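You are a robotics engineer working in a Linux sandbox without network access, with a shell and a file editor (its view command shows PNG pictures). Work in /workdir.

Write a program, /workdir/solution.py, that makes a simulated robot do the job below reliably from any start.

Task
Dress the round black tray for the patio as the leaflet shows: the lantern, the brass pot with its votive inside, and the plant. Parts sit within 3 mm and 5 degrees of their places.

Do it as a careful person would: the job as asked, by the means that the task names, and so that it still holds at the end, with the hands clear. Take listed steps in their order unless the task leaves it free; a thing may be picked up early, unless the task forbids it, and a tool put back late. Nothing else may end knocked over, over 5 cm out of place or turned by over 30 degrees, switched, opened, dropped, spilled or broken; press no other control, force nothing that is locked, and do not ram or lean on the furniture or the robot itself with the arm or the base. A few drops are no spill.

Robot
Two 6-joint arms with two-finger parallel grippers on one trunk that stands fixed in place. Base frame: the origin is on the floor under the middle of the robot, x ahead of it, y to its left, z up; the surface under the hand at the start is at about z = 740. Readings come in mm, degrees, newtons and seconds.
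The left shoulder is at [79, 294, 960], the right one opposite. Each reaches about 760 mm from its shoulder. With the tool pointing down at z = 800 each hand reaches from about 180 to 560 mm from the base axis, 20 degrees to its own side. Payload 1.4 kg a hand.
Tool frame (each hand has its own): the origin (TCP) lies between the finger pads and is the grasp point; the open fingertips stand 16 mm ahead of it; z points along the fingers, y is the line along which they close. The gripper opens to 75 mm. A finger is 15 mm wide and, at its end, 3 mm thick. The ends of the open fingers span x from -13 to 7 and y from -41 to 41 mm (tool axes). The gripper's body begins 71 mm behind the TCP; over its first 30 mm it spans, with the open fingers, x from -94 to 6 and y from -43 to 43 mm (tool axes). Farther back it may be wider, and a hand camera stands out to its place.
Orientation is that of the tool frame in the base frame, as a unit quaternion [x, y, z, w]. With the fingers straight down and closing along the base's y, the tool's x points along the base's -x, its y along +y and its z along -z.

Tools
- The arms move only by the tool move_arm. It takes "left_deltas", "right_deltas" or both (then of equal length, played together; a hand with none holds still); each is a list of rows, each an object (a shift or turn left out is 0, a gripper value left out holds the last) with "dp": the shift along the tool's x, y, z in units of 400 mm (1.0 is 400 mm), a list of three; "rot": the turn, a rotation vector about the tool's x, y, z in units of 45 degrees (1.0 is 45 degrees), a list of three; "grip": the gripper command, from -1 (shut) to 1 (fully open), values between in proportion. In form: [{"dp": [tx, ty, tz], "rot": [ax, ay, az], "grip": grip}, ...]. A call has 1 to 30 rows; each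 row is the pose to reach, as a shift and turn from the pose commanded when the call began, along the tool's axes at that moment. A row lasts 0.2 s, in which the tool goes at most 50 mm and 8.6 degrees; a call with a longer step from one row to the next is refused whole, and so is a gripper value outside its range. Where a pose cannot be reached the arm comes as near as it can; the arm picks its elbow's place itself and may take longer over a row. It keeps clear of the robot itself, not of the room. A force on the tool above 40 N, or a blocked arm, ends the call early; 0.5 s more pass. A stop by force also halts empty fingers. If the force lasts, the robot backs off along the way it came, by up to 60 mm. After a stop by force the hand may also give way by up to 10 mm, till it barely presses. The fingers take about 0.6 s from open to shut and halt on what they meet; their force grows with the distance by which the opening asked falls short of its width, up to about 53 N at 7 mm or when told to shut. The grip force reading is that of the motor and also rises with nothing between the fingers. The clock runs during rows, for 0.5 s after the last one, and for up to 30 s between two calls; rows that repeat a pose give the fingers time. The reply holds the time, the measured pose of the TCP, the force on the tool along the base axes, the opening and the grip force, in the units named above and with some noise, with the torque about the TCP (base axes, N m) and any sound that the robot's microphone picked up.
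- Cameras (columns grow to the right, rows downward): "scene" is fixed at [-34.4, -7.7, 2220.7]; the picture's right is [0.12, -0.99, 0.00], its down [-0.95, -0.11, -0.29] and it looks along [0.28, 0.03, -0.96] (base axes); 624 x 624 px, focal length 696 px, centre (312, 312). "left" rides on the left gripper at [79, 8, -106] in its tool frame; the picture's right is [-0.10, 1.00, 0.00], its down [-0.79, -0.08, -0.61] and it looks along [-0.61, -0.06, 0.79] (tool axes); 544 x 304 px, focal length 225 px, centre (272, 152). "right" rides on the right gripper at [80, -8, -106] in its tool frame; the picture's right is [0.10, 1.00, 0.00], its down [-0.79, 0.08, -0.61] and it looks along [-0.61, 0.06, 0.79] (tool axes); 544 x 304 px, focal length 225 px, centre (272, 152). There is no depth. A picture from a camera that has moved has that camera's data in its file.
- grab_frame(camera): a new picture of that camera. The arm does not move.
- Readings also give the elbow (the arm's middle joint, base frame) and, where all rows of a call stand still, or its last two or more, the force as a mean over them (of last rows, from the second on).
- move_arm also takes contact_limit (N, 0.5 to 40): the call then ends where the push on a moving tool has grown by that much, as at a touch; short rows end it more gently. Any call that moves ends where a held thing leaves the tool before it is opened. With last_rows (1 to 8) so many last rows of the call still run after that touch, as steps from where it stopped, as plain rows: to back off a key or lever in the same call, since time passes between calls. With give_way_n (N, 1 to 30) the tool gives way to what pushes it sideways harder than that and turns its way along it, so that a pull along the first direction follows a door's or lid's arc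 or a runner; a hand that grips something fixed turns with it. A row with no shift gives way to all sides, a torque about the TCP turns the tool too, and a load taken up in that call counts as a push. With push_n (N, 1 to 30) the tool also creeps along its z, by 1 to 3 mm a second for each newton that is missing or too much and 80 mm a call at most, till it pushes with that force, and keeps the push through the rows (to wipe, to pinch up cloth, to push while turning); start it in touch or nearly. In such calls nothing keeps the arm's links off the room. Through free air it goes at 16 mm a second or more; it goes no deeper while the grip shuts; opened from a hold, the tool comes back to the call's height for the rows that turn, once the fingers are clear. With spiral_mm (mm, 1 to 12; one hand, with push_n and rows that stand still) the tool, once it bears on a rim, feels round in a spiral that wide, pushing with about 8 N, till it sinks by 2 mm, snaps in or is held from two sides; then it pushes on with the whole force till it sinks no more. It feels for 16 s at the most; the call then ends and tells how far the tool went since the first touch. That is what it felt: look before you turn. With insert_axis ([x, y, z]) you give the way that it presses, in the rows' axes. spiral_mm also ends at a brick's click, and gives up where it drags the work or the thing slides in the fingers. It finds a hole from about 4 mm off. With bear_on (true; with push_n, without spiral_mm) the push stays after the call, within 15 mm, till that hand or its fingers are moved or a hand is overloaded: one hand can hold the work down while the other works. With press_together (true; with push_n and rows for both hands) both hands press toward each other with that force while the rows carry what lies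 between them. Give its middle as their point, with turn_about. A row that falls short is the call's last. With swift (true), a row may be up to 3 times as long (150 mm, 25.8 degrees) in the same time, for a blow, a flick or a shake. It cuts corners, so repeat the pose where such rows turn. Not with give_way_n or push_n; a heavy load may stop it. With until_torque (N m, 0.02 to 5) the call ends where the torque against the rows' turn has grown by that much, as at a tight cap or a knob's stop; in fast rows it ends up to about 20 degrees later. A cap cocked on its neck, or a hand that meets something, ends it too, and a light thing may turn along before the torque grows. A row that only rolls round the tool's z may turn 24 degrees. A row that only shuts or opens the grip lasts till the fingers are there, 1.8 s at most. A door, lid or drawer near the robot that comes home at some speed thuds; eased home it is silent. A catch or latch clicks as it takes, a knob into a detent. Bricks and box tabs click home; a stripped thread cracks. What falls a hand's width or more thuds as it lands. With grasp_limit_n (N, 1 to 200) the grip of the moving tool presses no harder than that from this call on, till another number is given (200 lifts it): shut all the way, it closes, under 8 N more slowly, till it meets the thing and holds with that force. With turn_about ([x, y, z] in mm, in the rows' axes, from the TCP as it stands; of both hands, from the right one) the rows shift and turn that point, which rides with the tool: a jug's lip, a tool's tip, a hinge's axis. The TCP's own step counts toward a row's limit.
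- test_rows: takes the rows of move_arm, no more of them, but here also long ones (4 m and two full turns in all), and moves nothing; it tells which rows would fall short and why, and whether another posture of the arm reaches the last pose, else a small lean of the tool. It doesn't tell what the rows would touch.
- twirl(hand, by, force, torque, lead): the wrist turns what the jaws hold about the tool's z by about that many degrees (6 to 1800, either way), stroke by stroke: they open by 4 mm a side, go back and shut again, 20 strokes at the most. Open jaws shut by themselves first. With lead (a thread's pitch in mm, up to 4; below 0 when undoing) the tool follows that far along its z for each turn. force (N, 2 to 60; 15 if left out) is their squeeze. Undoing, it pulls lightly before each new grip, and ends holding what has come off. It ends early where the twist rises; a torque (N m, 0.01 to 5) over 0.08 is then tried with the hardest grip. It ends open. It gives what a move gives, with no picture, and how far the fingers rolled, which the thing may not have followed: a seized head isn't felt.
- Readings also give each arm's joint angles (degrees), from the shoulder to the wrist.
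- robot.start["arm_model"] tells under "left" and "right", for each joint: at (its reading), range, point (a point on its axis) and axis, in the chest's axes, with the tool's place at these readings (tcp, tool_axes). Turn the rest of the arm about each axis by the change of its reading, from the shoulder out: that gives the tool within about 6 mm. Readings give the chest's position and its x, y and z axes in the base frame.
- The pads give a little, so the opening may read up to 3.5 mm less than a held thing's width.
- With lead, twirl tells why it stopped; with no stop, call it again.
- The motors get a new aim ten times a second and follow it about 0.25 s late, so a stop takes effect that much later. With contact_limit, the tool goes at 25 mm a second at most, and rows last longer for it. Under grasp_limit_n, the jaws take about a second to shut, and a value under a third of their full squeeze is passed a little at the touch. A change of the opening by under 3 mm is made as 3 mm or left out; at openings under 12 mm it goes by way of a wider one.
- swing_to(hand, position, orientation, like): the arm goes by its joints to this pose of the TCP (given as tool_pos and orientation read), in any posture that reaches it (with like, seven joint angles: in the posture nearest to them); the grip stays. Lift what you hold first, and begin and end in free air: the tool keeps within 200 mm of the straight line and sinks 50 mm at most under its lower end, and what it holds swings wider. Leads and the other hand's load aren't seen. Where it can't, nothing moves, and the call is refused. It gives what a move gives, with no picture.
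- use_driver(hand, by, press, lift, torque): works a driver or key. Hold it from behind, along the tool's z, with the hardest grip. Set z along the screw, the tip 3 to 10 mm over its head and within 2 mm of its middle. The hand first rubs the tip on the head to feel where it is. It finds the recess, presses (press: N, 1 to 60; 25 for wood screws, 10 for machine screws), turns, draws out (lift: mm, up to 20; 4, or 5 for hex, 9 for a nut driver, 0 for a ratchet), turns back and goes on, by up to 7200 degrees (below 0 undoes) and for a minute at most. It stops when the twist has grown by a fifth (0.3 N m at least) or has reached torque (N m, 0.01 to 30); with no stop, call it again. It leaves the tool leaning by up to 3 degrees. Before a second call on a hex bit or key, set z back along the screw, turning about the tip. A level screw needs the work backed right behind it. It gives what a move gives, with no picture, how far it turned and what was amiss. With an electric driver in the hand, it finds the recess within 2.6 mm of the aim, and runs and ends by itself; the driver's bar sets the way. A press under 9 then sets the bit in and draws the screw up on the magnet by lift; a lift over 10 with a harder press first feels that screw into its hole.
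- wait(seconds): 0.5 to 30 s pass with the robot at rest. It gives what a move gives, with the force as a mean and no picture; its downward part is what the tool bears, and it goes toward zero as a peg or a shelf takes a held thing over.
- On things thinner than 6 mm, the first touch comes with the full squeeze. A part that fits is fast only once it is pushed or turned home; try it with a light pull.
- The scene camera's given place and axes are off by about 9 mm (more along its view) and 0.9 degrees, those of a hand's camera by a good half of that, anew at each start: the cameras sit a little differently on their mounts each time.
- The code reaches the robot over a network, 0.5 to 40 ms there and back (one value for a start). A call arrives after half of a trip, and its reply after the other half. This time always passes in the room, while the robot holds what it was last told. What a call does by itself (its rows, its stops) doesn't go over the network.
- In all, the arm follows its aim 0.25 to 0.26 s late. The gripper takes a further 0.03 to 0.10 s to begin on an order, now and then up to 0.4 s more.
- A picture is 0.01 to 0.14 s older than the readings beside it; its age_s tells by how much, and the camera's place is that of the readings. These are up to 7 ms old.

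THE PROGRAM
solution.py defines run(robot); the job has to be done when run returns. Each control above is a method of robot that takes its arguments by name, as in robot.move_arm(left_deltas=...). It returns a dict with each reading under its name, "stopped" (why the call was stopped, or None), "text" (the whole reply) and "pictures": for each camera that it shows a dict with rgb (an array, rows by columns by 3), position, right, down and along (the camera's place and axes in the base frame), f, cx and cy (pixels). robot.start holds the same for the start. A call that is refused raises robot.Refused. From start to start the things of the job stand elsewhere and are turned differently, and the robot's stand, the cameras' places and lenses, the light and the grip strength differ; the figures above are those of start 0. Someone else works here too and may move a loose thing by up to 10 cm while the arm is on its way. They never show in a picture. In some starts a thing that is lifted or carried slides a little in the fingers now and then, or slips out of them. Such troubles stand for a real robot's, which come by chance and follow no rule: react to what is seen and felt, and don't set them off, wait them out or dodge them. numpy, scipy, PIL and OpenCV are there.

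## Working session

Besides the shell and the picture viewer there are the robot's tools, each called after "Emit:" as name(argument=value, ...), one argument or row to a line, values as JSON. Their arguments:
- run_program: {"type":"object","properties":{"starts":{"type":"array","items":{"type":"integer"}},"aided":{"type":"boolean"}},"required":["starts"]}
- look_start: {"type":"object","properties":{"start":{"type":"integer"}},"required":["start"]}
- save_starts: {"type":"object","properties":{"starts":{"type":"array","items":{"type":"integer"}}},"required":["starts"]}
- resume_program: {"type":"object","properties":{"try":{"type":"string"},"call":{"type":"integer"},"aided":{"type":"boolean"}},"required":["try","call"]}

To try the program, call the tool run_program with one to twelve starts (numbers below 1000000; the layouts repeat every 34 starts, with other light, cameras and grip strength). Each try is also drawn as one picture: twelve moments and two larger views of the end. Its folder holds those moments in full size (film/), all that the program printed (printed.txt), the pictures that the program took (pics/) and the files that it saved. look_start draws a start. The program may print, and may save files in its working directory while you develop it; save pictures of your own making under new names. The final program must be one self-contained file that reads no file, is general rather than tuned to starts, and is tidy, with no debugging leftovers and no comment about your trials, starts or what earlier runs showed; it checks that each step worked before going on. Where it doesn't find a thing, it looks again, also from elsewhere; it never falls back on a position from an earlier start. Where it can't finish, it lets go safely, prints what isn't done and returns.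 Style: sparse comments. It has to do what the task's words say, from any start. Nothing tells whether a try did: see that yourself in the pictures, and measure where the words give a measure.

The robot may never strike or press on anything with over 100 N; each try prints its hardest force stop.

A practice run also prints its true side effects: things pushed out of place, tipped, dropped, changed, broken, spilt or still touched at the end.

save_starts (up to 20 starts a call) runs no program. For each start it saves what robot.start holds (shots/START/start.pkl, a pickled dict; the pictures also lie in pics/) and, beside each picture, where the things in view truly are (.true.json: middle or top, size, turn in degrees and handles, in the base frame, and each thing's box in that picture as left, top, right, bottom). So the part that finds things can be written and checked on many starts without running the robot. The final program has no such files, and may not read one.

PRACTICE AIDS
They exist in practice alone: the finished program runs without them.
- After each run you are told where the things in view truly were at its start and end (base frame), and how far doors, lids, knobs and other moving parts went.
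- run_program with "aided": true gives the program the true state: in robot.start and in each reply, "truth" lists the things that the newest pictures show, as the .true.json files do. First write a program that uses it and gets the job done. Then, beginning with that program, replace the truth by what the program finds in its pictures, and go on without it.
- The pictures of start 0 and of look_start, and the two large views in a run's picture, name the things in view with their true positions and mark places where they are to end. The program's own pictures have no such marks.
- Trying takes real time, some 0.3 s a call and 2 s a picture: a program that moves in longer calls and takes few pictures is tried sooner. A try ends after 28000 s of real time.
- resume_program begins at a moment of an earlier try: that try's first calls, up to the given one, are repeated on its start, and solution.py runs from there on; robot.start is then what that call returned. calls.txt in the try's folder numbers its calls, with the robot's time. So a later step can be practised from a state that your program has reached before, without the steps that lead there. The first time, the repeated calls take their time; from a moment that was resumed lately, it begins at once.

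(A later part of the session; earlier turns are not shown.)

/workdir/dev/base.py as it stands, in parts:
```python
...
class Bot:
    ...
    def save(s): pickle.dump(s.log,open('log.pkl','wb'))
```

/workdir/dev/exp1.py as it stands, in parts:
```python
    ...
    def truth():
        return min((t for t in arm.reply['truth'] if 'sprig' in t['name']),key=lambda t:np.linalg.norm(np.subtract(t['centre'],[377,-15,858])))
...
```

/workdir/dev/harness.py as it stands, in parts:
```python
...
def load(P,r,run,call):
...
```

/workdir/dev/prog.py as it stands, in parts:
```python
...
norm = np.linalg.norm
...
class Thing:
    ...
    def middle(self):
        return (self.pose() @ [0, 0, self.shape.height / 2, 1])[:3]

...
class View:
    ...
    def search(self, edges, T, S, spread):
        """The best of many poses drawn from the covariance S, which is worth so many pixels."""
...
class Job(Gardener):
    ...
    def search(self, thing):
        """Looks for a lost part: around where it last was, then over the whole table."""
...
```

```bash
cd /workdir && head -30 t171.py; cat > t191.py <<'E'
# yaw of the believed world against the true one, over a run
import sys,re,glob,pickle,os,numpy as np
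sys.path.insert(0,'dev');import prog as P
sys.modules['prog']=P
np.set_printoptions(precision=2,suppress=True,linewidth=200,sign=' ',floatmode='fixed')
out=[]
for d in sorted(glob.glob('runs/0*')):
    run=d[5:]
    if not sys.argv[1]<=run[:3]<=sys.argv[2] or not os.path.exists(d+'/snaps.pkl') or not os.path.exists(d+'/truth.pkl'): continue
    txt=open(d+'/log.txt').read()
    if 'review' not in txt: continue
    snaps=pickle.load(open(d+'/snaps.pkl','rb'));log=pickle.load(open(d+'/truth.pkl','rb'))
    calls=[int(re.search(r'\[(\d+)\] '+k,txt)[1]) for k in ('choose planter','placed planter','placed pot ','placed lantern base','placed candle','placed lantern lid','review')]
    row=[];sd=[]
    for c in calls:
        c=max(k for k in snaps if k<=c);job=pickle.loads(snaps[c])[0];tr={}
        for k in range(c):
            for x in log[k][2]['truth'] or []: tr[x['name']]=x
        A,B,W=[],[],[]
        for n,t in job.parts.items():
            m=[x for k,x in tr.items() if k.endswith(n)]
            if t.T is None or not m or n in('leaflet','block') or t.holder: continue
            a=t.middle()[:2];b=min((x['centre'][:2] for x in m),key=lambda b:np.linalg.norm(a-b))
            if np.linalg.norm(a-b)<25: A.append(a);B.append(b)
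        A,B=np.array(A),np.array(B,float);w=np.ones(len(A))
        for _ in range(6):
            a,b=A-np.average(A,0,w),B-np.average(B,0,w);y=(w*(b[:,0]*a[:,1]-b[:,1]*a[:,0])).sum()/(w*(b*b).sum(1)).sum()
            res=np.linalg.norm(a-b-y*b[:,::-1]*[-1,1],axis=1);w=1/(1+(res/1.2)**2)
        row.append(np.degrees(y))
    e=[np.r_[a.error[P.ZERO][0]/P.RAD,a.error[P.FOOT][:2]] for a in job.arms]
    out.append(row);print(run,np.array(row),'j1,foot',*e)
o=np.array(out);print('mean',o.mean(0),'sd',o.std(0))
E
python t191.py 049 053
```

```text
# planter's true place during planting
import sys,pickle,glob,re,numpy as np
for pat in sys.argv[1:]:
  for d in sorted(glob.glob(f'runs/{pat}*')):
    log=pickle.load(open(d+'/truth.pkl','rb'));txt=open(d+'/log.txt').read()
    first=int(re.search(r'\[(\d+)\] placed planter',txt)[1])
    ev={int(m[1]):m[2] for m in re.finditer(r'\[(\d+)\] (release|nudge|over sprig \[.*?\]|placed \w+|gripped \w+)',txt)}
    last=None;o=[]
    for c in range(first,len(log)):
        for x in log[c][2]['truth'] or []:
            if x['name']=='round planter':
                p=(*x['centre'][:2],x['yaw'])
                if p!=last:
                    near=min((k for k in ev if k>=c),default=None)
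                    o.append(f"{c}:{np.subtract(p,last).astype(int) if last else p}<{ev.get(near,'')[:34].replace('over sprig','')}>");last=p
    print(d[5:],' '.join(o)[:520])
049_start329 [ 0.06  0.07  0.10  0.11  0.03 -0.10 -0.08] j1,foot [-0.30 -3.17  1.06] [-0.65 23.21 -1.60]
049_start388 [-0.34 -0.34 -0.31 -0.32 -0.34 -0.36 -0.47] j1,foot [-0.06  8.97 -1.55] [-0.26 12.03  2.17]
049_start422 [-0.33 -0.35 -0.37 -0.38 -0.35 -0.25 -0.29] j1,foot [-0.06  9.02 -1.59] [-0.21 12.05  2.20]
049_start442 [-0.07 -0.06 -0.08 -0.06 -0.06 -0.28 -0.25] j1,foot [ 0.23  7.65  0.91] [-0.65 11.77 -1.09]
049_start445 [-0.29 -0.30 -0.31 -0.32 -0.33 -0.38 -0.37] j1,foot [ 0.05  5.55  0.69] [-0.29  9.58 -0.75]
049_start448 [-0.01 -0.04 -0.03 -0.05 -0.03 -0.03 -0.01] j1,foot [-0.24  7.47 -1.28] [-0.51 13.62  0.32]
049_start452 [-0.04 -0.00  0.08  0.18  0.20  0.00  0.04] j1,foot [ 0.75 -6.92  2.07] [  0.08  16.02   2.08]
049_start453 [ 0.35  0.32  0.36  0.35  0.37  0.38  0.37] j1,foot [  0.69  11.04   0.27] [-0.45  1.07 -0.96]
049_start456 [-0.10 -0.10 -0.08 -0.11 -0.11 -0.28 -0.37] j1,foot [ 0.09 10.26 -1.66] [-0.05 14.65  2.12]
050_start612 [-0.21 -0.18 -0.16 -0.16 -0.16 -0.13 -0.15] j1,foot [ 0.15  8.71  0.55] [-0.80 11.37 -0.74]
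050_start613 [ 0.27  0.23  0.20  0.23  0.21  0.08  0.09] j1,foot [-0.62  9.11 -2.58] [ 0.77  6.40  2.72]
050_start614 [ 0.06  0.05  0.04  0.03  0.04 -0.12 -0.13] j1,foot [ 0.05 13.61 -1.03] [ 0.54  4.83  1.46]
050_start615 [ 0.10  0.09  0.09  0.08  0.05  0.09  0.14] j1,foot [ 0.44  5.09  1.10] [ 0.16 12.77 -0.72]
050_start616 [ 0.18  0.17  0.21  0.14  0.15  0.16  0.12] j1,foot [  0.28  11.69   0.89] [-0.34 11.31 -0.66]
050_start617 [-0.47 -0.47 -0.49 -0.48 -0.46 -0.46 -0.43] j1,foot [ 0.22  3.57 -0.22] [-0.61 10.64  0.03]
050_start618 [-0.05 -0.09 -0.10 -0.10 -0.09 -0.23 -0.10] j1,foot [-0.26  7.20 -1.42] [-0.50 13.75 -0.18]
050_start619 [-0.12 -0.15 -0.13 -0.13 -0.14 -0.23 -0.22] j1,foot [  0.01  15.94   1.30] [-0.04  6.56 -1.42]
050_start620 [ 0.19  0.20  0.18  0.17  0.15  0.29  0.32] j1,foot [ 0.33 10.67 -0.65] [-0.07  4.21 -0.79]
050_start621 [-0.24 -0.23 -0.26 -0.27 -0.27 -0.29 -0.20] j1,foot [-0.03  8.76 -0.78] [ 0.24  3.03 -0.27]
053_start632 [ 0.02 -0.00  0.01 -0.01  0.01  0.02 -0.05] j1,foot [-0.21 20.97 -1.34] [-0.23  2.75  1.58]
053_start633 [-0.47 -0.46 -0.45 -0.45 -0.49 -0.51 -0.47] j1,foot [-0.28 13.70  1.26] [-0.11  9.97 -2.63]
053_start634 [ 0.11  0.07  0.11  0.11  0.05  0.14 -0.03] j1,foot [  0.52  17.04   0.97] [-0.33  1.13 -2.03]
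053_start635 [ 0.11  0.16  0.15  0.16  0.13  0.22  0.15] j1,foot [-0.21 -4.86  1.29] [-0.57 22.14 -1.49]
053_start636 [-0.12 -0.13 -0.13 -0.15 -0.17 -0.19 -0.24] j1,foot [-0.07 18.82 -2.41] [-0.04  0.82  2.49]
053_start637 [-0.84 -0.82 -0.83 -0.84 -0.82 -0.95 -0.87] j1,foot [-0.38  9.03  1.02] [-0.29 17.79 -0.94]
053_start638 [-0.17 -0.17 -0.14 -0.16 -0.15 -0.21 -0.40] j1,foot [-0.09 14.02  0.36] [ 0.04  4.15 -0.23]
053_start639 [ 0.22  0.22  0.21  0.19  0.18  0.10  0.04] j1,foot [-0.19 14.21 -2.52] [ 0.48  2.28  1.41]
053_start640 [ 0.27  0.27  0.27  0.26  0.22  0.32  0.32] j1,foot [ 0.33 18.65 -1.11] [ 0.75 -2.93 -0.05]
053_start641 [ 0.16  0.19  0.18  0.17  0.18  0.17  0.11] j1,foot [ 0.05 12.10 -0.41] [ 0.10  4.13 -0.22]
mean [-0.06 -0.06 -0.06 -0.06 -0.07 -0.10 -0.12] sd [ 0.26  0.26  0.26  0.26  0.26  0.28  0.27]
```

```bash
cd /workdir && sed -n 95,104p runs/054_start643/calls.txt | cut -c1-400; wc -l runs/054*/calls.txt; cat runs/054_start643/pics/$(ls runs/054_start643/pics | sed -n 21p) | head -c 700; echo; cat t150c.py | head -14; python t150c.py; python t150b.py 2>/dev/null | tail -12; python t150.py | tail -12
```

```text
95 204.6 s grab_frame
96 207.4 s move_arm
97 207.4 s grab_frame
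98 209.1 s move_arm
99 209.2 s grab_frame
100 210.9 s move_arm
101 210.9 s grab_frame
102 212.8 s move_arm
103 215.4 s move_arm
104 215.4 s grab_frame
   683 runs/054_start642/calls.txt
   642 runs/054_start643/calls.txt
   712 runs/054_start644/calls.txt
   718 runs/054_start645/calls.txt
   714 runs/054_start646/calls.txt
   714 runs/054_start647/calls.txt
   730 runs/054_start648/calls.txt
   769 runs/054_start649/calls.txt
   779 runs/054_start650/calls.txt
   719 runs/054_start651/calls.txt
  7180 total
{"position": [255.6, 386.6, 1065.9], "right": [-0.748, -0.6569, 0.0945], "down": [-0.5936, 0.7259, 0.3472], "along": [-0.2967, 0.2036, -0.933], "f": 224.7, "cx": 272.0, "cy": 152.0, "age_s": 0.04}
import numpy as np
D={
622:dict(tray=(464,-11),base=(533,38),candle=(534,38),sleeve=(532,39),llid=(533,38),pot=(387,24),plid=(387,25),planter=(473,-96,-90),s=[(449,-120),(448,-72),(499,-71),(498,-120)]),
623:dict(tray=(359,-62),base=(429,-13),sleeve=(429,-14),llid=(428,-14),pot=(282,-26),plid=(282,-25),planter=(366,-147,-90),s=[(392,-121),(342,-170),(389,-170),(343,-120)]),
624:dict(tray=(439,155),base=(507,203),sleeve=(508,203),llid=(508,203),pot=(361,191),plid=(361,192),planter=(447,69,-90),s=[(423,94),(471,45),(472,94),(422,45)]),
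625:dict(tray=(389,90),base=(458,139),sleeve=(457,140),llid=(457,140),pot=(311,125),plid=(310,125),planter=(397,5,-89),s=[(375,-17),(422,-19),(370,30),(422,30)]),
626:dict(tray=(414,1),base=(485,49),candle=(484,50),sleeve=(484,49),llid=(484,49),pot=(336,37),plid=(336,35),planter=(422,-85,-90),s=[(447,-60),(447,-109),(399,-109),(397,-60)]),
627:dict(tray=(367,38),base=(437,85),candle=(436,85),sleeve=(437,85),llid=(436,86),pot=(289,75),plid=(290,74),planter=(374,-47,-90),s=[(399,-70),(350,-22),(398,-22),(350,-70)]),
628:dict(tray=(445,45),base=(514,94),candle=(513,94),sleeve=(514,94),llid=(514,94),pot=(367,80),plid=(367,80),planter=(453,-40,-90),s=[(478,-64),(478,-15),(429,-64),(429,-16)]),
629:dict(tray=(362,92),base=(431,140),sleeve=(432,140),llid=(431,140),pot=(285,128),plid=(284,128),planter=(369,7,-90),s=[(393,-17),(342,31),(342,-19),(394,32)]),
630:dict(tray=(434,48),base=(504,97),sleeve=(504,97),llid=(505,97),pot=(357,84),plid=(357,84),planter=(441,-37,0),s=[(466,-64),(416,-61),(467,-12),(418,-11)]),
631:dict(tray=(376,137),base=(445,185),candle=(446,185),sleeve=(446,185),llid=(445,185),pot=(299,174),plid=(299,174),planter=(382,53,-90),s=[(407,78),(359,30),(358,78),(407,29)]),
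}
P=dict(planter=(7.7,-84.7),pot=(-76.7,35.8),plid=(-76.7,35.8),base=(69.9,48.3),candle=(69.9,48.3),sleeve=(69.9,48.3),llid=(69.9,48.3))
622 planter 1.3 pot 0.9 plid 0.4 base 1.1 candle 0.7 sleeve 2.5 llid 1.1 | sprigs vs planter [0.7 0.7 1.6 0.7] vs tray [1.8 1.1 2.8 1.8]
623 planter 0.8 pot 0.4 plid 1.2 base 0.7 sleeve 0.3 llid 0.9 | sprigs vs planter [2.1 1.6 2.1 2.9] vs tray [1.4 1.2 2.5 2.3]
624 planter 1.3 pot 1.3 plid 1.8 base 1.9 sleeve 0.9 llid 0.9 | sprigs vs planter [0.7 0.7 0.7 0.7] vs tray [1.1 0.8 1.1 0.8]
625 planter 0.4 pot 1.5 plid 2.4 base 1.1 sleeve 2.5 llid 2.5 | sprigs vs planter [3.6 0.1 2.3 0.9] vs tray [3.6 0.8 2.2 0.8]
626 planter 1.3 pot 1.3 plid 2.2 base 1.1 candle 0.7 sleeve 0.3 llid 0.3 | sprigs vs planter [0.7 0.7 1.6 0.7] vs tray [1.1 1.1 2.  0.8]
627 planter 0.8 pot 1.8 plid 0.4 base 1.3 candle 1.6 sleeve 1.3 llid 0.9 | sprigs vs planter [1.6 0.7 0.7 1.6] vs tray [1.2 0.3 1.2 1.2]
628 planter 0.4 pot 1.5 plid 1.5 base 1.1 candle 2.0 sleeve 1.1 llid 1.1 | sprigs vs planter [0.7 0.7 0.7 0.7] vs tray [0.8 0.8 0.8 1.1]
629 planter 0.8 pot 0.4 plid 1.3 base 0.9 sleeve 0.3 llid 0.9 | sprigs vs planter [0.7 2.5 2.9 0.7] vs tray [1.2 3.3 3.7 0.3]
630 planter 0.8 pot 0.4 plid 0.4 base 0.7 sleeve 0.7 llid 1.3 | sprigs vs planter [2.5 0.7 1.6 2.1] vs tray [2.8 1.2 0.8 1.4]
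631 planter 1.8 pot 1.2 plid 1.2 base 0.9 candle 0.3 sleeve 0.3 llid 0.9 | sprigs vs planter [0.7 2.1 0.7 0.7] vs tray [1.7 2.2 1.7 1.7]
452 planter 1.5 pot 1.1 plid 0.9 base 1.9 candle 1.1 sleeve 0.7 llid 0.7 | sprigs vs planter [2.2 2.7 0.1 0.1] vs tray [3.6 3.6 1.4 2.2]
453 planter 0.8 pot 1.8 plid 1.3 base 0.7 sleeve 1.1 llid 0.3 | sprigs vs planter [3.5 1.6 1.6 0.7] vs tray [2.8 2.3 1.2 0.8]
454 planter 1.0 pot 1.3 plid 1.8 base 0.9 sleeve 0.3 llid 0.3 | sprigs vs planter [2.9 0.7 0.7 1.6] vs tray [2.  0.3 1.2 0.8]
455 planter 0.8 pot 1.2 plid 0.4 base 1.9 sleeve 1.1 llid 1.1 | sprigs vs planter [2.5 0.7 1.6 0.7] vs tray [2.  0.8 1.7 1.4]
456 planter 1.5 pot 1.9 plid 0.9 base 0.7 candle 0.3 sleeve 0.7 llid 0.9 | sprigs vs planter [2.2 2.9 2.7] vs tray [3.6 5.  3.6]
457 planter 1.0 pot 1.2 plid 0.4 base 1.1 sleeve 1.3 llid 0.3 | sprigs vs planter [0.7 0.7 1.6 1.6] vs tray [1.7 1.7 0.8 2.2]
458 planter 2.1 pot 0.4 plid 1.4 base 0.7 sleeve 1.3 llid 0.7 | sprigs vs planter [2.5 0.7 0.7 2.5] vs tray [2.5 2.2 2.2 2. ]
459 planter 0.8 pot 1.2 plid 0.4 base 0.7 sleeve 0.7 llid 0.7 | sprigs vs planter [2.9 0.7 0.7 0.7] vs tray [3.4 0.3 0.3 0.8]
460 planter 1.3 pot 1.1 plid 1.1 base 1.1 sleeve 0.9 llid 1.1 | sprigs vs planter [1.6 1.6 0.7 0.7] vs tray [2.5 2.  0.8 1.8]
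461 planter 1.8 pot 1.2 plid 2.3 base 1.3 sleeve 0.7 llid 0.7 | sprigs vs planter [0.9 0.9 0.1 2.1] vs tray [1.7 1.7 1.7 1.2]
442 planter 0.8 pot 1.3 plid 1.5 base 0.9 candle 1.1 sleeve 0.3 llid 1.1 | sprigs vs planter [1.6 0.7 3.5 2.9] vs tray [2.2 1.2 2.8 2.2]
443 planter 1.3 pot 1.1 plid 0.9 base 1.6 candle 0.9 sleeve 0.3 llid 0.3 | sprigs vs planter [1.6 2.5 0.7 2.9] vs tray [0.3 1.2 0.8 2.2]
444 planter 0.4 pot 1.1 plid 0.9 base 1.7 sleeve 1.1 llid 2.0 | sprigs vs planter [0.7 1.6 0.7 0.7] vs tray [0.3 2.  0.3 0.3]
445 planter 1.8 pot 1.7 plid 1.1 base 1.3 sleeve 1.3 llid 1.3 | sprigs vs planter [0.9 0.9 0.1 0.9] vs tray [1.1 2.  2.  2. ]
446 planter 0.4 pot 1.2 plid 1.8 base 1.1 candle 0.7 sleeve 0.3 llid 1.1 | sprigs vs planter [0.7 2.1 2.5 1.6] vs tray [0.8 1.7 2.2 1.8]
447 planter 0.4 pot 2.2 plid 1.5 base 0.7 sleeve 1.7 llid 0.7 | sprigs vs planter [1.1 2.7 0.1 0.9] vs tray [2.  2.2 0.8 0.8]
448 planter 2.3 pot 1.9 plid 1.9 base 0.3 sleeve 0.9 llid 1.3 | sprigs vs planter [2.2 3.5 2.2 1.4] vs tray [4.  4.4 2.  2.2]
449 planter 0.8 pot 0.4 plid 0.7 base 1.1 candle 2.0 sleeve 1.1 llid 2.0 | sprigs vs planter [2.1 0.7 0.7 0.7] vs tray [2.5 1.4 1.4 0.8]
450 planter 0.4 pot 1.4 plid 0.4 base 1.6 sleeve 0.3 llid 1.1 | sprigs vs planter [0.7 1.6 1.6 1.6] vs tray [0.8 2.  1.8 1.2]
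451 planter 0.4 pot 0.4 plid 1.5 base 0.7 sleeve 0.3 llid 1.1 | sprigs vs planter [0.7 0.7 2.9 0.7] vs tray [0.8 0.8 2.5 0.3]
```

```bash
cd /workdir && sed -n 70,100p dev/harness.py; sed -n '/^class Belief/,/^class Thing/p' src/*.py; sed -n '/^class View/,/def fit/p' src/d_vision.py; cat > t192.py <<'E'
import sys,glob,numpy as np
from PIL import Image
rows=[]
for r in sys.argv[1:]:
    fs=sorted(f for f in glob.glob(f'runs/{r}/pics/*.png') if 'scene' not in f)[2:18]
    rows+= [np.hstack([np.array(Image.open(f).convert('RGB').resize((200,112))) for f in fs[k:k+8]]) for k in (0,8)]
Image.fromarray(np.vstack(rows)).save('tmp/sheet.png')
E
python t192.py 053_start637 053_start632 050_start617 050_start613
```

```text
            def grab_frame(_,camera): return {'pictures':{camera:pic}}
        job.robot=R();return job,arm,first
class Belief:
    """The joint covariance of all that is estimated. Each owner takes its corrections by nudge()."""

    def __init__(self):
        self.P = np.zeros((0, 0))
        self.owners = []

    def add(self, owner, sigma):
        self.owners.append(owner)
        self.P = block_diag(self.P, np.diag(np.square(sigma)))
        return np.arange(len(self.P) - len(sigma), len(self.P))

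    def reset(self, index, sigma):
        self.P[index] = self.P[:, index] = 0
        self.loosen(index, sigma)

    def loosen(self, index, sigma):
        self.P[index, index] += np.square(sigma)

    def remap(self, index, J):
        self.P[index] = J @ self.P
        self.P[:, index] = self.P @ J.T

    def fuse(self, measure, H):
        """measure() gives what is still unexplained and its Jacobian; H is its information."""
        total = np.zeros(len(self.P))
        for _ in range(3):
            left, J = measure()
            PJ = self.P @ J.T
            gain = PJ @ np.linalg.solve(np.eye(len(H)) + H @ J @ PJ, H)
            step = gain @ (left + J @ total) - total
            total += step
            for owner in self.owners:
                owner.nudge(step[owner.index])
        self.P -= gain @ PJ.T
        self.P = (self.P + self.P.T) / 2


# ---------------------------------------------------------------- shapes

FOCAL, CENTRE, WIDTH, HEIGHT = 224.7, np.array([271.5, 151.5]), 544, 304
TINTS = np.float32([[1, -.5, -.5], [-1, -.5, -.7], [.5, -.5, 1], [.15, 0, 1], [0, 1, -.6], [0, -1, .1], [0, 0, 0]])
PALE, DARK, BRASS, GOLD, PINK, GREEN, ANY = range(7)
ALL, NEAR, FAR = 0, 1, -1
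IN, OUT, EITHER = 1, -1, 0


class Shape:
    """A profile, revolved about z or drawn out along y, and the edges that show in a picture.

    rings: radius, height, tint, the side that has the tint, the arc that shows[, centre x, y].
    Of several radii and heights, the outermost forms the edge.
    walls: radius and height at both ends, tint. lines: two ends, tint; the tint lies to the left.
    paint: radius, height and colour. fades: a tint that is lost in the hand's shadow.
    give: how far it may be brushed. waist: the height that it rests on when it lies on its side.
    """
    PAD, CELL = 40., .5

    def __init__(self, profile, rings=(), walls=(), lines=(), depth=None, paint=(), kg=0.,
                 tip=False, give=0., fades=None, waist=None):
        self.profile = np.array(profile, float)
        self.rings, self.walls, self.lines, self.depth, self.paint, self.kg = rings, walls, lines, depth, paint, kg
        self.tip, self.give, self.fades = tip, give, fades
        self.radius, self.height = abs(self.profile[:, 0]).max(), self.profile[:, 1].max()
        self.span = np.sqrt(self.radius ** 2 + self.height ** 2 / 4 + (depth or 0) ** 2 / 4)
        self.on_side = waist and shift(z=self.radius) @ spin(Y, np.pi / 2) @ shift(z=-waist)
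        self.corner = np.array([-self.radius, 0]) - self.PAD
        cells = ((np.array([self.radius, self.height]) + self.PAD - self.corner) / self.CELL).astype(int)
        solid = np.zeros(cells[::-1] + 1, np.uint8)
        for side in (1,) if depth else (1, -1):
            cv2.fillPoly(solid, [np.int32(np.round((self.profile * [side, 1] - self.corner) / self.CELL))], 1)
        self.field = (cv2.distanceTransform(1 - solid, cv2.DIST_L2, 5)
                      - cv2.distanceTransform(solid, cv2.DIST_L2, 5) + solid) * self.CELL
        if depth:
            self.skin = np.array([(x, y, z) for x, z in subdivide(self.profile, 40) for y in np.linspace(-depth / 2, depth / 2, 15)])
        else:
            hull = cv2.convexHull(np.float32(np.vstack([self.profile, self.profile * [0, 1]])))[:, 0]
            rim = subdivide(self.profile if self.profile[1, 0] < 5 else np.vstack([hull, hull[:1]]), 22)
            self.skin = np.vstack([circle(r, z, np.linspace(0, 2 * np.pi, int(r / 3) + 4)[1:]) for r, z in rim if r > 2])

    def distance(self, p):
        across = p[..., X] if self.depth else np.hypot(p[..., X], p[..., Y])
        u, v = (across - self.corner[0]) / self.CELL + .5, (p[..., Z] - self.corner[1]) / self.CELL + .5
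        i, j = np.clip(u, 0, self.field.shape[1] - 1), np.clip(v, 0, self.field.shape[0] - 1)
        d = self.field[j.astype(int), i.astype(int)] + .7 * self.CELL * np.maximum(abs(u - i), abs(v - j))
        return np.maximum(d, abs(p[..., Y]) - self.depth / 2) if self.depth else d

    def edges(self, T, plain=False):
        """Points, directions, tints and sides of the edges that face a camera; T is the pose it sees."""
        eye = inverse(T)[:3, 3]
        bearing, rows = np.arctan2(eye[Y], eye[X]), [np.zeros((0, 8))]

        def count(length, middle, most):
            return int(np.clip(length * FOCAL / norm(eye - middle) / 3, 4, most))

        def add(points, way, tint, side):
            rows.append(np.c_[points, way + 0 * points, np.tile([tint, side], (len(points), 1))])

        for r, z, tint, side, arc, *centre in self.rings:
            if plain and centre:
                continue
            r, z, middle = np.atleast_1d(r), np.atleast_1d(z), np.r_[centre or (0, 0), 0]
            a = bearing + np.linspace(0, 2 * np.pi, max(10, count(2 * np.pi * r[0], middle + [0, 0, z[0]], 140)), endpoint=False)
            out = circle(1, 0, a)
            sight = unit(eye - middle - circle(r[0], z[0], a))
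            up = np.sign(sight[0, Z])
            facing = up * (sight * out).sum(1)
            k = (np.outer(up * sight[:, Z], r) - np.outer(facing, z)).argmax(1)
            keep = (abs(sight[:, Z]) > .2) & (arc * facing >= 0)
            add((middle + circle(r[k], z[k], a))[keep], np.cross([0, 0, up], out[keep]), tint, side)
        for r0, z0, r1, z1, tint in self.walls:
            aside = np.hypot(eye[X], eye[Y])
            if aside > 1.5 * max(r0, r1):
                length = np.hypot(r1 - r0, z1 - z0) * aside / norm(eye - [0, 0, z1])
                f = np.linspace(0, 1, count(length, [0, 0, z1], 30))[:, None]
                for side in (1, -1):
                    a = bearing + side * np.arccos(r0 / aside)
                    ends = circle(r0, z0, a), circle(r1, z1, a)
                    add(ends[0] + f * (ends[1] - ends[0]), side * unit(ends[1] - ends[0]), tint, IN)
                if self.tip:
                    across = circle(1, 0, bearing + np.pi / 2)
                    down, a = np.cross(across, unit(eye)), np.linspace(-1.1, 1.1, 6)[:, None]
                    down *= -np.sign(down[Z])
                    add([0, 0, r0] + r0 * (down * np.cos(a) + across * np.sin(a)), across * np.cos(a) - down * np.sin(a), tint, IN)
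        for a, b, tint in self.lines:
            a, b = np.array(a, float), np.array(b, float)
            n = count(norm(b - a), (a + b) / 2, 40)
            add(a + (np.arange(n)[:, None] + .5) / n * (b - a), unit(b - a), tint, IN)
        return np.vstack(rows)

    def sketch(self, eye):
        """A few of the edges, as seen from a point of its own frame."""
        edges = self.edges(shift(*-eye), True)
        edges = edges[~self.hides(edges[:, :3], eye, 2., -.8)]
        return edges[::len(edges) // 40 + 1]

    def hides(self, points, eye, start, skin):
        """Which of these points, given in its own frame, it hides from the eye."""
        sight = unit(eye - points)
        middle = [0, 0, self.height / 2] - points
        nearest = (middle * sight).sum(1)
        hidden = (norm(middle - nearest[:, None] * sight, axis=1) < self.span) & (nearest > -self.span)
        if hidden.any():
            t = np.maximum(nearest[hidden] - self.span, start)[:, None] + np.arange(0, 2 * self.span, max(1.5, 2 * skin))
            inside = self.distance(points[hidden, None] + sight[hidden, None] * t[..., None]) < skin
            hidden[hidden] = (inside & (t < norm(eye - points[hidden], axis=1)[:, None])).any(1)
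        return hidden


def circle(r, z, a):
    return np.stack([r * np.cos(a), r * np.sin(a), z + 0 * a], -1)


def subdivide(points, step):
    points = np.asarray(points, float)
    parts = [np.linspace(a, b, int(norm(b - a) / step) + 1, endpoint=False) for a, b in zip(points, points[1:])]
    return np.vstack(parts + [points[-1:]])


def outline(corners, tint):
    return [(a, b, tint) for a, b in zip(corners, corners[1:])]


HOLES = circle(34.6, 78.1, (45 + 90 * np.arange(4)) * RAD)
SOCKETS = circle(56.6, 40., (45 + 90 * np.arange(4)) * RAD)
FINGER = np.array([[-42, 0, -37.9], [-16.7, 0, 1.6], [-4.5, 0, 15.4], [5.7, 0, 15.3], [7.2, 2.1, 14.1],
                   [9.3, 5.7, -15.4], [12.5, 18.1, -53.8], [17.4, 15.1, -63.2]])
OPEN = 75.
LEAVES, SPRIG_DEPTH = 101., 34.

SHAPES = {
    'tray': Shape(
        [(0, 0), (159.5, 0), (161, 19.5), (157.5, 19.5), (156, 6), (0, 6)],
        [(160.7, 18, DARK, IN, FAR), (159, 3.5, DARK, IN, NEAR), (155, 8.3, PALE, IN, FAR)],
        paint=[(130, 6, 'black'), (60, 6, 'black')]),
    'lantern base': Shape(
        [(0, 0), (56, 0), (59.5, 4), (59.5, 15.5), (56.2, 15.5), (56.2, 7), (28.2, 7), (28.2, 27.5), (25.3, 27.5), (25.3, 7), (0, 7)],
        [(59.25, 15.3, PALE, IN, ALL), (56.2, 15.1, PALE, OUT, FAR), (28.1, 27.3, PALE, IN, ALL), (25.4, 27.3, PALE, OUT, ALL)],
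        paint=[(52, 10, 'white'), (35, 10, 'white'), (4, 20, 'white')], kg=.17),
    'candle': Shape(
        [(0, 0), (23, 0), (23, 79.5), (4, 78), (3, 90), (0, 90)],
        [(22.4, 79.5, PALE, IN, FAR), (22.9, 1.3, PALE, IN, NEAR)], [(23, 6, 23, 76, PALE), (3.8, 81, 2.4, 88, GOLD)],
        paint=[(14, 79, 'cream'), (14, 40, 'cream'), (14, 5, 'cream')], kg=.08, fades=PALE, waist=40),
    'sleeve': Shape(
        [(48.2, 0), (54, 0), (54, 149.5), (48.2, 149.5), (48.2, 0)],
        [(54.1, 148.8, PALE, IN, ALL), (48.2, 149.4, PALE, OUT, ALL), (53.8, .9, PALE, IN, NEAR)], [(54, 5, 54, 145, PALE)],
        paint=[(51, 149, 'white')], kg=.36, waist=75),
    'lantern lid': Shape(
        [(0, 0), (47, 0), (47, 6), (55, 6), (55, 10.5), (41, 15), (40, 21), (9, 25), (11, 27), (11, 42.5), (0, 42.5)],
        [(55.3, 10.2, PALE, IN, ALL), (40.9, 20.9, PALE, IN, NEAR), (41.2, 16.4, PALE, OUT, NEAR),
         (11.8, 41.2, PALE, OUT, FAR), (10.9, 25.9, PALE, OUT, NEAR)],
        paint=[(48, 12, 'white'), (30, 22, 'white'), (5, 42, 'black')], kg=.13),
    'pot': Shape(
        [(0, 0), (42, 0), (52, 16), (52.5, 61.5), (48.6, 61.5), (48.6, 20), (41, 4.5), (23, 4.5), (23, 12), (21, 12), (21, 4.5), (0, 4.5)],
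        [(52.3, 61.3, BRASS, IN, ALL), (49, 61.1, BRASS, OUT, ALL), (41.2, 5, BRASS, IN, FAR),
         (22.3, 12.2, BRASS, OUT, FAR), (20, 5, BRASS, IN, FAR)],
        [(52.2, 20, 52.3, 58, BRASS)], paint=[(46, 60, 'brass'), (25, 30, 'brass')], kg=.2, waist=34),
    'votive': Shape(
        [(0, 0), (20, 0), (20, 43.5), (17.5, 43.5), (17.5, 37), (0, 37)],
        [(19.8, 43, PINK, IN, FAR), (17.8, 37.3, GREEN, IN, FAR), (17.6, 43, GREEN, IN, NEAR), (19.5, .8, PINK, IN, NEAR)],
        [(20, 4, 20, 40, PINK)], paint=[(18.5, 42, 'pink'), (7, 40, 'cream')], kg=.05, fades=PINK, waist=22),
    'pot lid': Shape(
        [(0, 0), (47.5, 0), (47.5, 5), (52.3, 5), (52.3, 9.5), (40, 19), (30, 23), (5, 28), (8.3, 32), (8.3, 44), (0, 44.5)],
        [((52.1, 47, 40, 30), (9.5, 14.6, 19.6, 23), GOLD, IN, ALL), ((8.6, 8.6, 7.9, 6.3), (31.4, 42.7, 44.4, 45.2), ANY, EITHER, ALL)],
        paint=[(45, 12, 'brass'), (22, 22, 'brass')], kg=.1),
    'planter': Shape(
        [(0, 0), (53, 0), (56.3, 97), (51.1, 97), (51.1, 77.5), (0, 77.5)],
        [(56.6, 96.7, PALE, IN, ALL), (51.1, 96.6, PALE, OUT, ALL)]
        + [(r, z, PALE, side, ALL, x, y) for x, y, z in HOLES for r, side in ((7.05, IN), (4.05, OUT))],
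        paint=[(53.8, 97, 'white'), (12, 80, 'moss')], kg=.4, waist=49),
    'sprig': Shape(
        [(0, 0), (3.5, 2), (3.5, 62), (17, 72), (22, 90), (22, 118), (12, 136), (0, 138)],
        walls=[(3.5, 5, 3.5, 55, GREEN)], kg=.02, tip=True, give=4, waist=LEAVES),
    'block': Shape(
        [(-55, 0), (55, 0), (55, 40), (-55, 40)], depth=110,
        lines=outline([(55, 55, 40), (-55, 55, 40), (-55, -55, 40), (55, -55, 40), (55, 55, 40)], PALE),
        rings=[(4.3, z, PALE, OUT, ALL, x, y) for x, y, z in SOCKETS],
        paint=[(48, 40, 'white'), (20, 40, 'white')]),
    'leaflet': Shape(
        [(0, 0), (193, 0), (193, 2), (6, 2), (48, 80), (134, 110), (134, 265)], depth=420,
        lines=outline([(80, 210, 158), (0, 210, 1), (0, -210, 1), (80, -210, 158)], PALE)),
    'hand': Shape(
        [(0, 0), (9, 0), (9, 9)],
        lines=outline((FINGER + [0, OPEN / 2, 0])[::-1], DARK) + outline((FINGER + [0, OPEN / 2, 0]) * [1, -1, 1], DARK)),
}


# ---------------------------------------------------------------- arms

MOUNTS = {'left': (-28.441, -31.367, 91.766), 'right': (-30.581, -27.72, 81.083)}
ZERO, WOBBLE, LASH, FLEX, FOOT, LENS = (slice(6 * k, 6 * k + 6) for k in range(6))
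WOBBLE_SIZE = np.array([.06, .06, .07, .12, .12, .1]) * RAD
STIFFNESS = np.array([80., 80, 80, 10, 10, 10])
FINGER_CUTS = ((16, -4.5, 6, 2.5), (9, -10, 7.5, 3), (1, -17, 8, 3.8), (-8, -23, 9, 5), (-17, -29, 9.5, 6.3),
               (-28, -36, 10.5, 10), (-40, -48, 11.5, 14), (-52, -68, 12.5, 18), (-62, -94, 14, 18))
FINGER_DOTS = np.array([(x, y, z) for z, back, front, thick in FINGER_CUTS
                        for x in np.linspace(back, front, int((front - back) / 22) + 2) for y in (0, thick)])
BODY_BALLS = np.array([(x, y, -76, 15) for x in (-76, -44, -8) for y in (-30, 0, 30)]
                      + [(-44, 0, z, 33) for z in (-100, -130, -160, -185)] + [(-80, 0, -100, 16)]
                      + [(x, 0, -118, 10) for x in (5, 25, 45, 62)] + [(85, 0, -115, 26)], float)
HAND_RADII = np.r_[BODY_BALLS[:, 3], np.zeros(2 * len(FINGER_DOTS))]


def hand_dots(opening):
    finger = FINGER_DOTS + [0, opening / 2, 0]
    return np.vstack([BODY_BALLS[:, :3], finger, finger * [1, -1, 1]])


class Friction:
    """Learns how far each joint's command has to lead the joint, and where a stop has left the robot's command."""

    def __init__(self):
        self.x = np.r_[np.zeros(6), .39, .48, .34, 1.05, 1, .87, 0, -.03, -.04, 0, -.45, 0, 0, .135, .15, .35, .13, 0, 0]
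        self.P = np.diag(np.r_[[.12] * 6, .08, [.15] * 5, 0, .02, .02, .2, .3, 0, 0, .025, .025, .2, .2, 0, 0, [0] * 6] ** 2)

    @staticmethod
    def terms(way, torque, per_kg):
        diagonal = [np.eye(6) * v[..., None] for v in (1 + 0 * way, way, torque, way * abs(torque))]
        return np.concatenate(diagonal + [-(per_kg / STIFFNESS / RAD)[..., None]], -1)

    def expect_load(self, kg):
        k = len(self.x) - 1
        self.x[k] = kg
        self.P[k] = self.P[:, k] = 0
        self.P[k, k] = (kg / 4) ** 2

    def expect_offset(self, twists):
        self.P[-6:, -6:] += 1.5 ** 2 * (twists @ twists.T + 4 * np.eye(6))

    def learn(self, terms, twists, ran, lead, travel):
        """Learns from the joints that ran. Returns how far the robot's command is from the one assumed."""
        to_joints = np.linalg.solve(twists.T @ twists + .1 * np.eye(6), twists.T)
< truncated lines 275-340 >
...[LASH] * lash + e[FLEX] * self.torques(q)[0]

    def footing(self):
        return nudged(shift(*self.shoulder), self.error[FOOT]) @ shift(*-self.shoulder)

    def links(self, q, lash=0.):
        T, points, axes = chain(self.shoulder, q + self.slack(q, lash))
        foot = self.footing()
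        return foot @ T, carry(foot, points), axes @ foot[:3, :3].T

    def balls(self, q, opening):
        """Centres and radii of balls that cover the links and the hand, and the tool's pose."""
        T, points, axes = self.links(q)
        links = [points[..., k, :] * (1 - f) + points[..., k + 1, :] * f
                 for k, steps in ((1, (.45, .7)), (2, (0, .2, .4, .6, .8)), (3, (0,))) for f in steps]
        links.append(points[..., 4, :] + 55 * axes[..., 4, :])
        radii = np.r_[np.full(len(links) - 1, 46.), 38, HAND_RADII]
        return np.concatenate([np.stack(links, -2), carry(T, hand_dots(opening))], -2), radii, T

    def tool(self):
        return self.links(self.q, self.lash)[0]

    def lens(self):
        return nudged(self.mount, self.error[LENS])

    def camera(self):
        return self.tool() @ self.lens()

    def solve(self, T, lash=0.):
        """The readings at which the tool truly has these poses."""
        bent = joints_for(self.shoulder, inverse(self.footing()) @ T)
        return bent - self.slack(bent - self.slack(bent, lash), lash)

    def jacobian(self, spot, with_lens=False):
        """How a spot that rides on the tool, or on the camera, depends on all estimates."""
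        T, points, axes = self.links(self.q, self.lash)
        joints = np.c_[np.cross(axes, spot - points), axes].T
        lens = lever(spot - (T @ self.lens())[:3, 3]) @ both(T) * with_lens
        J = np.zeros((6, len(self.job.belief.P)))
        J[:, self.index] = np.hstack([joints, joints, joints * self.lash, joints * self.torques(self.q)[0],
                                      lever(spot - points[0]), lens])
        return J

    def moved(self, q, via=()):
        """Follows the play in the joints to a new reading, and lets the local calibration fade."""
        for step in np.diff([self.q, *via, q], axis=0):
            self.lash = np.clip(self.lash + step / (.2 * RAD), -1, 1)
        keep = np.exp(-norm(q - self.q) / (35 * RAD))
        P, index = self.job.belief.P, self.index[WOBBLE]
        P[index] *= keep
        P[:, index] *= keep
        self.job.belief.loosen(index, WOBBLE_SIZE * np.sqrt(1 - keep ** 2))
        self.error[WOBBLE] *= keep
        self.q = q

    def send(self, commands, opening=None, **limits):
        """Plays joint commands, one to a row. False if the robot cut them short."""
        if opening is not None:
            self.opening = opening
        commands = np.clip(commands, LOW - 2.2 * RAD, HIGH + 2.2 * RAD)
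        for first in range(0, len(commands), 30):
            part = commands[first:first + 30]
            steps = inverse(chain(self.shoulder, self.command)[0]) @ chain(self.shoulder, part)[0]
            turns = Rotation.from_matrix(steps[:, :3, :3]).as_rotvec() / (45 * RAD)
            rows = [{'dp': (T[:3, 3] / 400).tolist(), 'rot': w.tolist(), 'grip': 2 * self.opening / OPEN - 1}
                    for T, w in zip(steps, turns)]
            try:
                self.reply = self.job.robot.move_arm(**{self.name + '_deltas': rows}, **limits)
            except self.job.robot.Refused as refusal:
                raise Trouble(f'a move of the {self.name} arm was refused') from refusal
            self.command, self.width = part[-1], self.reply[self.name + '_width']
            idle = self.job.other(self)
            idle.moved(idle.reading(self.reply))  # it may creep
            short = any('out of reach' in key for key in self.reply)
            if short or self.reply['stopped']:
                dbg('CUT', self.name, self.reply['stopped'], [k for k in self.reply if 'reach' in k])
                for arm in self.job.arms if self.reply['stopped'] else [self]:
                    arm.command = arm.reading(self.reply)
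                    arm.friction.expect_offset(arm.twists())
                return False
        return True

    def play(self, path, opening=None, touching=False, hold=1):
        """Follows joint readings, one to a row, with the commands leading by the friction."""
        path = np.vstack([self.q, path])
        steps = np.diff(path, axis=0)
        way = np.sign(steps) * (abs(steps).sum(0) > .08 * RAD)
        way = np.vstack([way[:1], way])
        for k in range(1, len(way)):
            way[k] = np.where(abs(steps[k - 1]) > .003 * RAD, way[k], way[k - 1])
        commands = path + Friction.terms(way, *self.torques(path)) @ self.friction.x * RAD
        rows = [self.command]
        for u in commands:
            size = gap(*chain(self.shoulder, np.array([u, rows[-1]]))[0])
            n = int(max(norm(size[:3]) / 46, norm(size[3:]) / (8 * RAD))) + 1
            rows.extend(np.linspace(rows[-1], u, n + 1)[1:])
        done = self.send(rows[1:] + rows[-1:] * hold, opening)
        q = self.reading(self.reply)
        run = np.where(np.logical_and.accumulate((way[1:] == way[-1])[::-1])[::-1], steps, 0).sum(0)
        ran = way[-1] * (run + q - path[-1]) > .15 * RAD
        self.moved(q, [q - run - q + path[-1]] if done and len(steps) > 1 and (abs(run - steps.sum(0)) > .1 * RAD).any() else ())
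        if not done:
            if not self.reply['stopped']:
                self.command = q + (commands - path)[norm(path - q, axis=1).argmin()]  # a move that falls short keeps its lead
            raise Trouble(f'the {self.name} arm was stopped')
        if not touching:
            terms, lead = Friction.terms(way[-1], *self.torques(q)), (self.command - q) / RAD
            self.command = self.command + self.friction.learn(terms, self.twists(), ran, lead, norm(path[-1] - path[0])) * RAD
        dbg('play', self.name[0], len(rows), 'q', q / RAD, 'err', (q - path[-1]) / RAD, 'way', way[-1].astype(int), level=2)

    def travel(self, legs, speed=40., opening=None, touching=False):
        """Runs along legs of closely spaced joint readings, easing in and out of each."""
        path = []
        for leg in legs:
            T = chain(self.shoulder, leg)[0]
            length = np.maximum(norm(np.diff(T[:, :3, 3], axis=0), axis=1), norm(np.diff(leg, axis=0), axis=1) * 330)
            way = np.r_[0, np.cumsum(length + 1e-9)]
            pace = np.minimum(np.arange(int(way[-1] / speed) + 3) + 1, 3.)
            f = np.cumsum(np.minimum(pace, pace[::-1]))
            path.append(np.column_stack([np.interp(f / f[-1] * way[-1], way, joint) for joint in leg.T]))
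        self.play(np.vstack(path), opening, touching)

    def glide(self, goal, speed=2.5, touching=False):
        """A slow straight move that ends as exactly at a tool pose as the joints allow."""
        start, end = self.tool(), self.solve(goal, self.lash)
        end = self.solve(goal, np.clip(self.lash + (end - self.q) / (.2 * RAD), -1, 1))
        step = gap(goal, start)
        f = np.linspace(0, 1, int(np.clip(max(norm(step[:3]), 200 * norm(step[3:])) / speed, 3, 26)) + 1)[:, None]
        path = self.solve(nudged(start, f * step))
        if not np.isfinite(path).all() or not within(end, -2 * RAD):
            raise Trouble(f'the {self.name} arm cannot reach that far')
        self.play((path + (1 - f) * (self.q - path[0]) + f * (end - path[-1]))[1:], touching=touching)

    def grips(self):
        return self.hold.least < self.width < self.hold.width + 9

    def grip(self, opening, newtons=200):
        """Sets the fingers, with the joints relaxed to the middle of their friction."""
        rest = self.q + Friction.terms(np.zeros(6), *self.torques(self.q)) @ self.friction.x * RAD
        done = self.send(np.linspace(self.command, rest, 3)[[1, 2, 2, 2, 2, 2]], opening, grasp_limit_n=newtons)
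        for _ in range(8 * (opening == 0)):
            before = self.width
            done = done and self.send(np.array([rest] * 3))
            if before - self.width < .4:
                break
        self.moved(self.reading(self.reply))
        if not done:
            raise Trouble(f'the {self.name} hand was stopped')


# ---------------------------------------------------------------- seeing

WOOD = np.array([.56, .44, .31])


class Thing:
class View:
    """One picture from a hand camera."""

    def __init__(self, rgb, arm):
        self.arm, self.rgb = arm, rgb
        self.lab = cv2.GaussianBlur(cv2.cvtColor(np.float32(rgb) / 255, cv2.COLOR_RGB2Lab), (0, 0), .7)
        self.free = np.ones((HEIGHT, WIDTH), np.uint8)
        self.depth = np.full((HEIGHT, WIDTH), 1e4, np.float32)
        self.fits = {}
        self.camera = arm.camera()

    def mask_hand(self):
        T, half = inverse(self.arm.lens()), self.arm.width / 2
        finger = np.vstack([FINGER, [[-60, 0, -60], [12, 0, -63]]]) + [0, half, 0]
        rail = np.array([[x, y, z] for x, z in ((12, -61), (17, -64), (12, -100), (-60, -100)) for y in (-half - 20, half + 20)])
        for points in (finger[[0, 1, 2, 3, 4, 5, 9, 8]], finger[[0, 5, 6, 7, 9, 8]], rail):
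            for side in (1, -1):
                cv2.fillConvexPoly(self.free, cv2.convexHull(np.int32(pixels(carry(T, points * [1, side, 1])) + .5)), 0)
        self.free = cv2.erode(self.free, np.ones((7, 7), np.uint8), borderValue=0)
        self.depth *= self.free

    def mask_arm(self, arm):
        """Notes what the other arm hides."""
        centres, radii, _ = arm.balls(arm.q, arm.width)
        centres = carry(inverse(self.camera), centres)
        for centre, radius in zip(centres, radii):
            if radius and centre[Z] > max(radius, .5 * norm(centre)):
                size = int(1.15 * radius * FOCAL * norm(centre) / centre[Z] ** 2)
                disc = cv2.circle(np.zeros_like(self.free), np.int32(pixels(centre)).tolist(), size, 1, -1) > 0
                self.depth[disc] = np.minimum(self.depth[disc], centre[Z])
        for finger in np.split(centres[radii == 0], 2):
            if (finger[:, Z] > .3 * norm(finger, axis=1)).all():
                patch = cv2.fillConvexPoly(np.zeros_like(self.free), cv2.convexHull(np.int32(pixels(finger))), 1) > 0
                self.depth[patch] = np.minimum(self.depth[patch], finger[:, Z].mean())

    def shows(self, points):
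        return (points[..., Z] > 25) & (points[..., Z] < sample(self.depth, pixels(points), cv2.INTER_NEAREST))

    def slope(self, tint, blur, masked):
        """The direction in which a tint grows, faded out where it hardly does."""
        image = cv2.GaussianBlur(self.lab if tint == ANY else self.lab @ TINTS[tint], (0, 0), blur)
        g = np.stack([cv2.Sobel(image, cv2.CV_32F, 1, 0), cv2.Sobel(image, cv2.CV_32F, 0, 1)], -1) * (blur + .5) / 8
        if tint == ANY:
            g = np.take_along_axis(g, (g * g).sum(3).argmax(2)[..., None, None], 2)[:, :, 0]
        return g / np.sqrt((g * g).sum(2, keepdims=True) + 3) * (self.free[..., None] if masked else 1)

    def score(self, edges, poses, blur):
        """How well the edges lie on the picture's, and how much of them shows, for each of many poses."""
        if len(poses) > 600:
            return np.hstack([self.score(edges, some, blur) for some in np.array_split(poses, len(poses) // 600 + 1)])
        points = carry(poses, edges[:, :3])
        uv = pixels(points)
        way = unit(pixels(carry(poses, edges[:, :3] + .2 * edges[:, 3:6])) - uv)
        total = np.zeros(uv.shape[:-1])
        for tint in np.unique(edges[:, 6]).astype(int):
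            k = edges[:, 6] == tint
            g = sample(self.slope(tint, blur, not self.free.all()), uv[:, k])
            fit = g[..., 0] * way[:, k, 1] - g[..., 1] * way[:, k, 0]
            total[:, k] = np.where(edges[k, 7] == EITHER, abs(fit), fit * edges[k, 7])
        shown = self.shows(points)
        return np.array([(np.maximum(total * total * total, -.2) * shown).mean(1), shown.mean(1)])

    def visible(self, shape, T, others=(), faded=None):
        """The edges that show. Those of the faded tint count with any contrast."""
        edges = shape.edges(T)
        edges[edges[:, 6] == faded, 6:] = ANY, EITHER
        if len(edges):
            edges = edges[self.shows(carry(T, edges[:, :3]))]
        if len(edges) and shape is not SHAPES['hand']:
            edges = edges[~shape.hides(edges[:, :3], inverse(T)[:3, 3], 2., -.8)]
        for other, there in others:
            if len(edges):
                back = inverse(there)
                edges = edges[~other.hides(carry(back @ T, edges[:, :3]), back[:3, 3], 4., 1.5)]
        return edges

    def linear(self, edges, T):
        """Each edge point's pixel, its normal there, and how a step of the pose moves it along that."""
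        points = carry(T, edges[:, :3])
        uv = pixels(points)
        way = unit(pixels(carry(T, edges[:, :3] + .2 * edges[:, 3:6])) - uv)
        normal = np.c_[way[:, 1], -way[:, 0]]
        g = np.c_[normal, -(normal * points[:, :2]).sum(1) / points[:, Z]] * FOCAL / points[:, 2:]
        return uv, normal, np.c_[g, np.cross(points - T[:3, 3], g)]

    def offsets(self, edges, uv, normal, reach):
        """How far along its normal each edge point lies from the picture's edge, and that edge's strength."""
        s = np.arange(-reach - 1, reach + 1.1, .5)
        lab = sample(self.lab, uv[:, None] + normal[:, None] * s[:, None], cv2.INTER_CUBIC)
        change, s = lab[:, 2:] - lab[:, :-2], s[2:-2]
        size = norm(change, axis=2)
        wanted = (change * TINTS[edges[:, 6].astype(int), None]).sum(2)
        wanted = np.where(edges[:, 7:] == EITHER, size, np.minimum(size, 3 * wanted * edges[:, 7:]))[:, 1:-1]
        a, b, c = size[:, :-2], size[:, 1:-1], size[:, 2:]
        peaks = np.where((b >= a) & (b >= c), np.maximum(wanted, 0), 0)
        k = np.arange(len(uv)), (np.sqrt(peaks) * np.exp(-(s / reach) ** 2)).argmax(1)
        fine = .25 * (a - c)[k] / np.minimum((a - 2 * b + c)[k], -1e-6)
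        return s[k[1]] + np.clip(fine, -.5, .5), peaks[k]

    def search(self, edges, T, S, spread):
        """The best of many poses drawn from the covariance S, which is worth so many pixels."""
        random = np.random.default_rng(0)
        edges = edges[::max(1, len(edges) // 110)]
        values, axes = np.linalg.eigh(S)
        root, best, scale = axes * np.sqrt(np.maximum(values, 0)), np.zeros(6), 1.
        while spread * scale > .5:
            blur = float(np.clip(np.round(spread * scale / 4), .5, 4))
            draws = best + scale * random.normal(size=(int(np.clip(250 * spread * scale, 300, 4000)), 6))
            draws[0] = best
            score = self.score(edges, nudged(T, draws @ root.T), blur)[0]
            best, scale = draws[(score - .003 * (draws ** 2).sum(1)).argmax()], scale * .35
        return nudged(T, root @ best)

    def fit(self, shape, T, S, others=(), faded=None):
```

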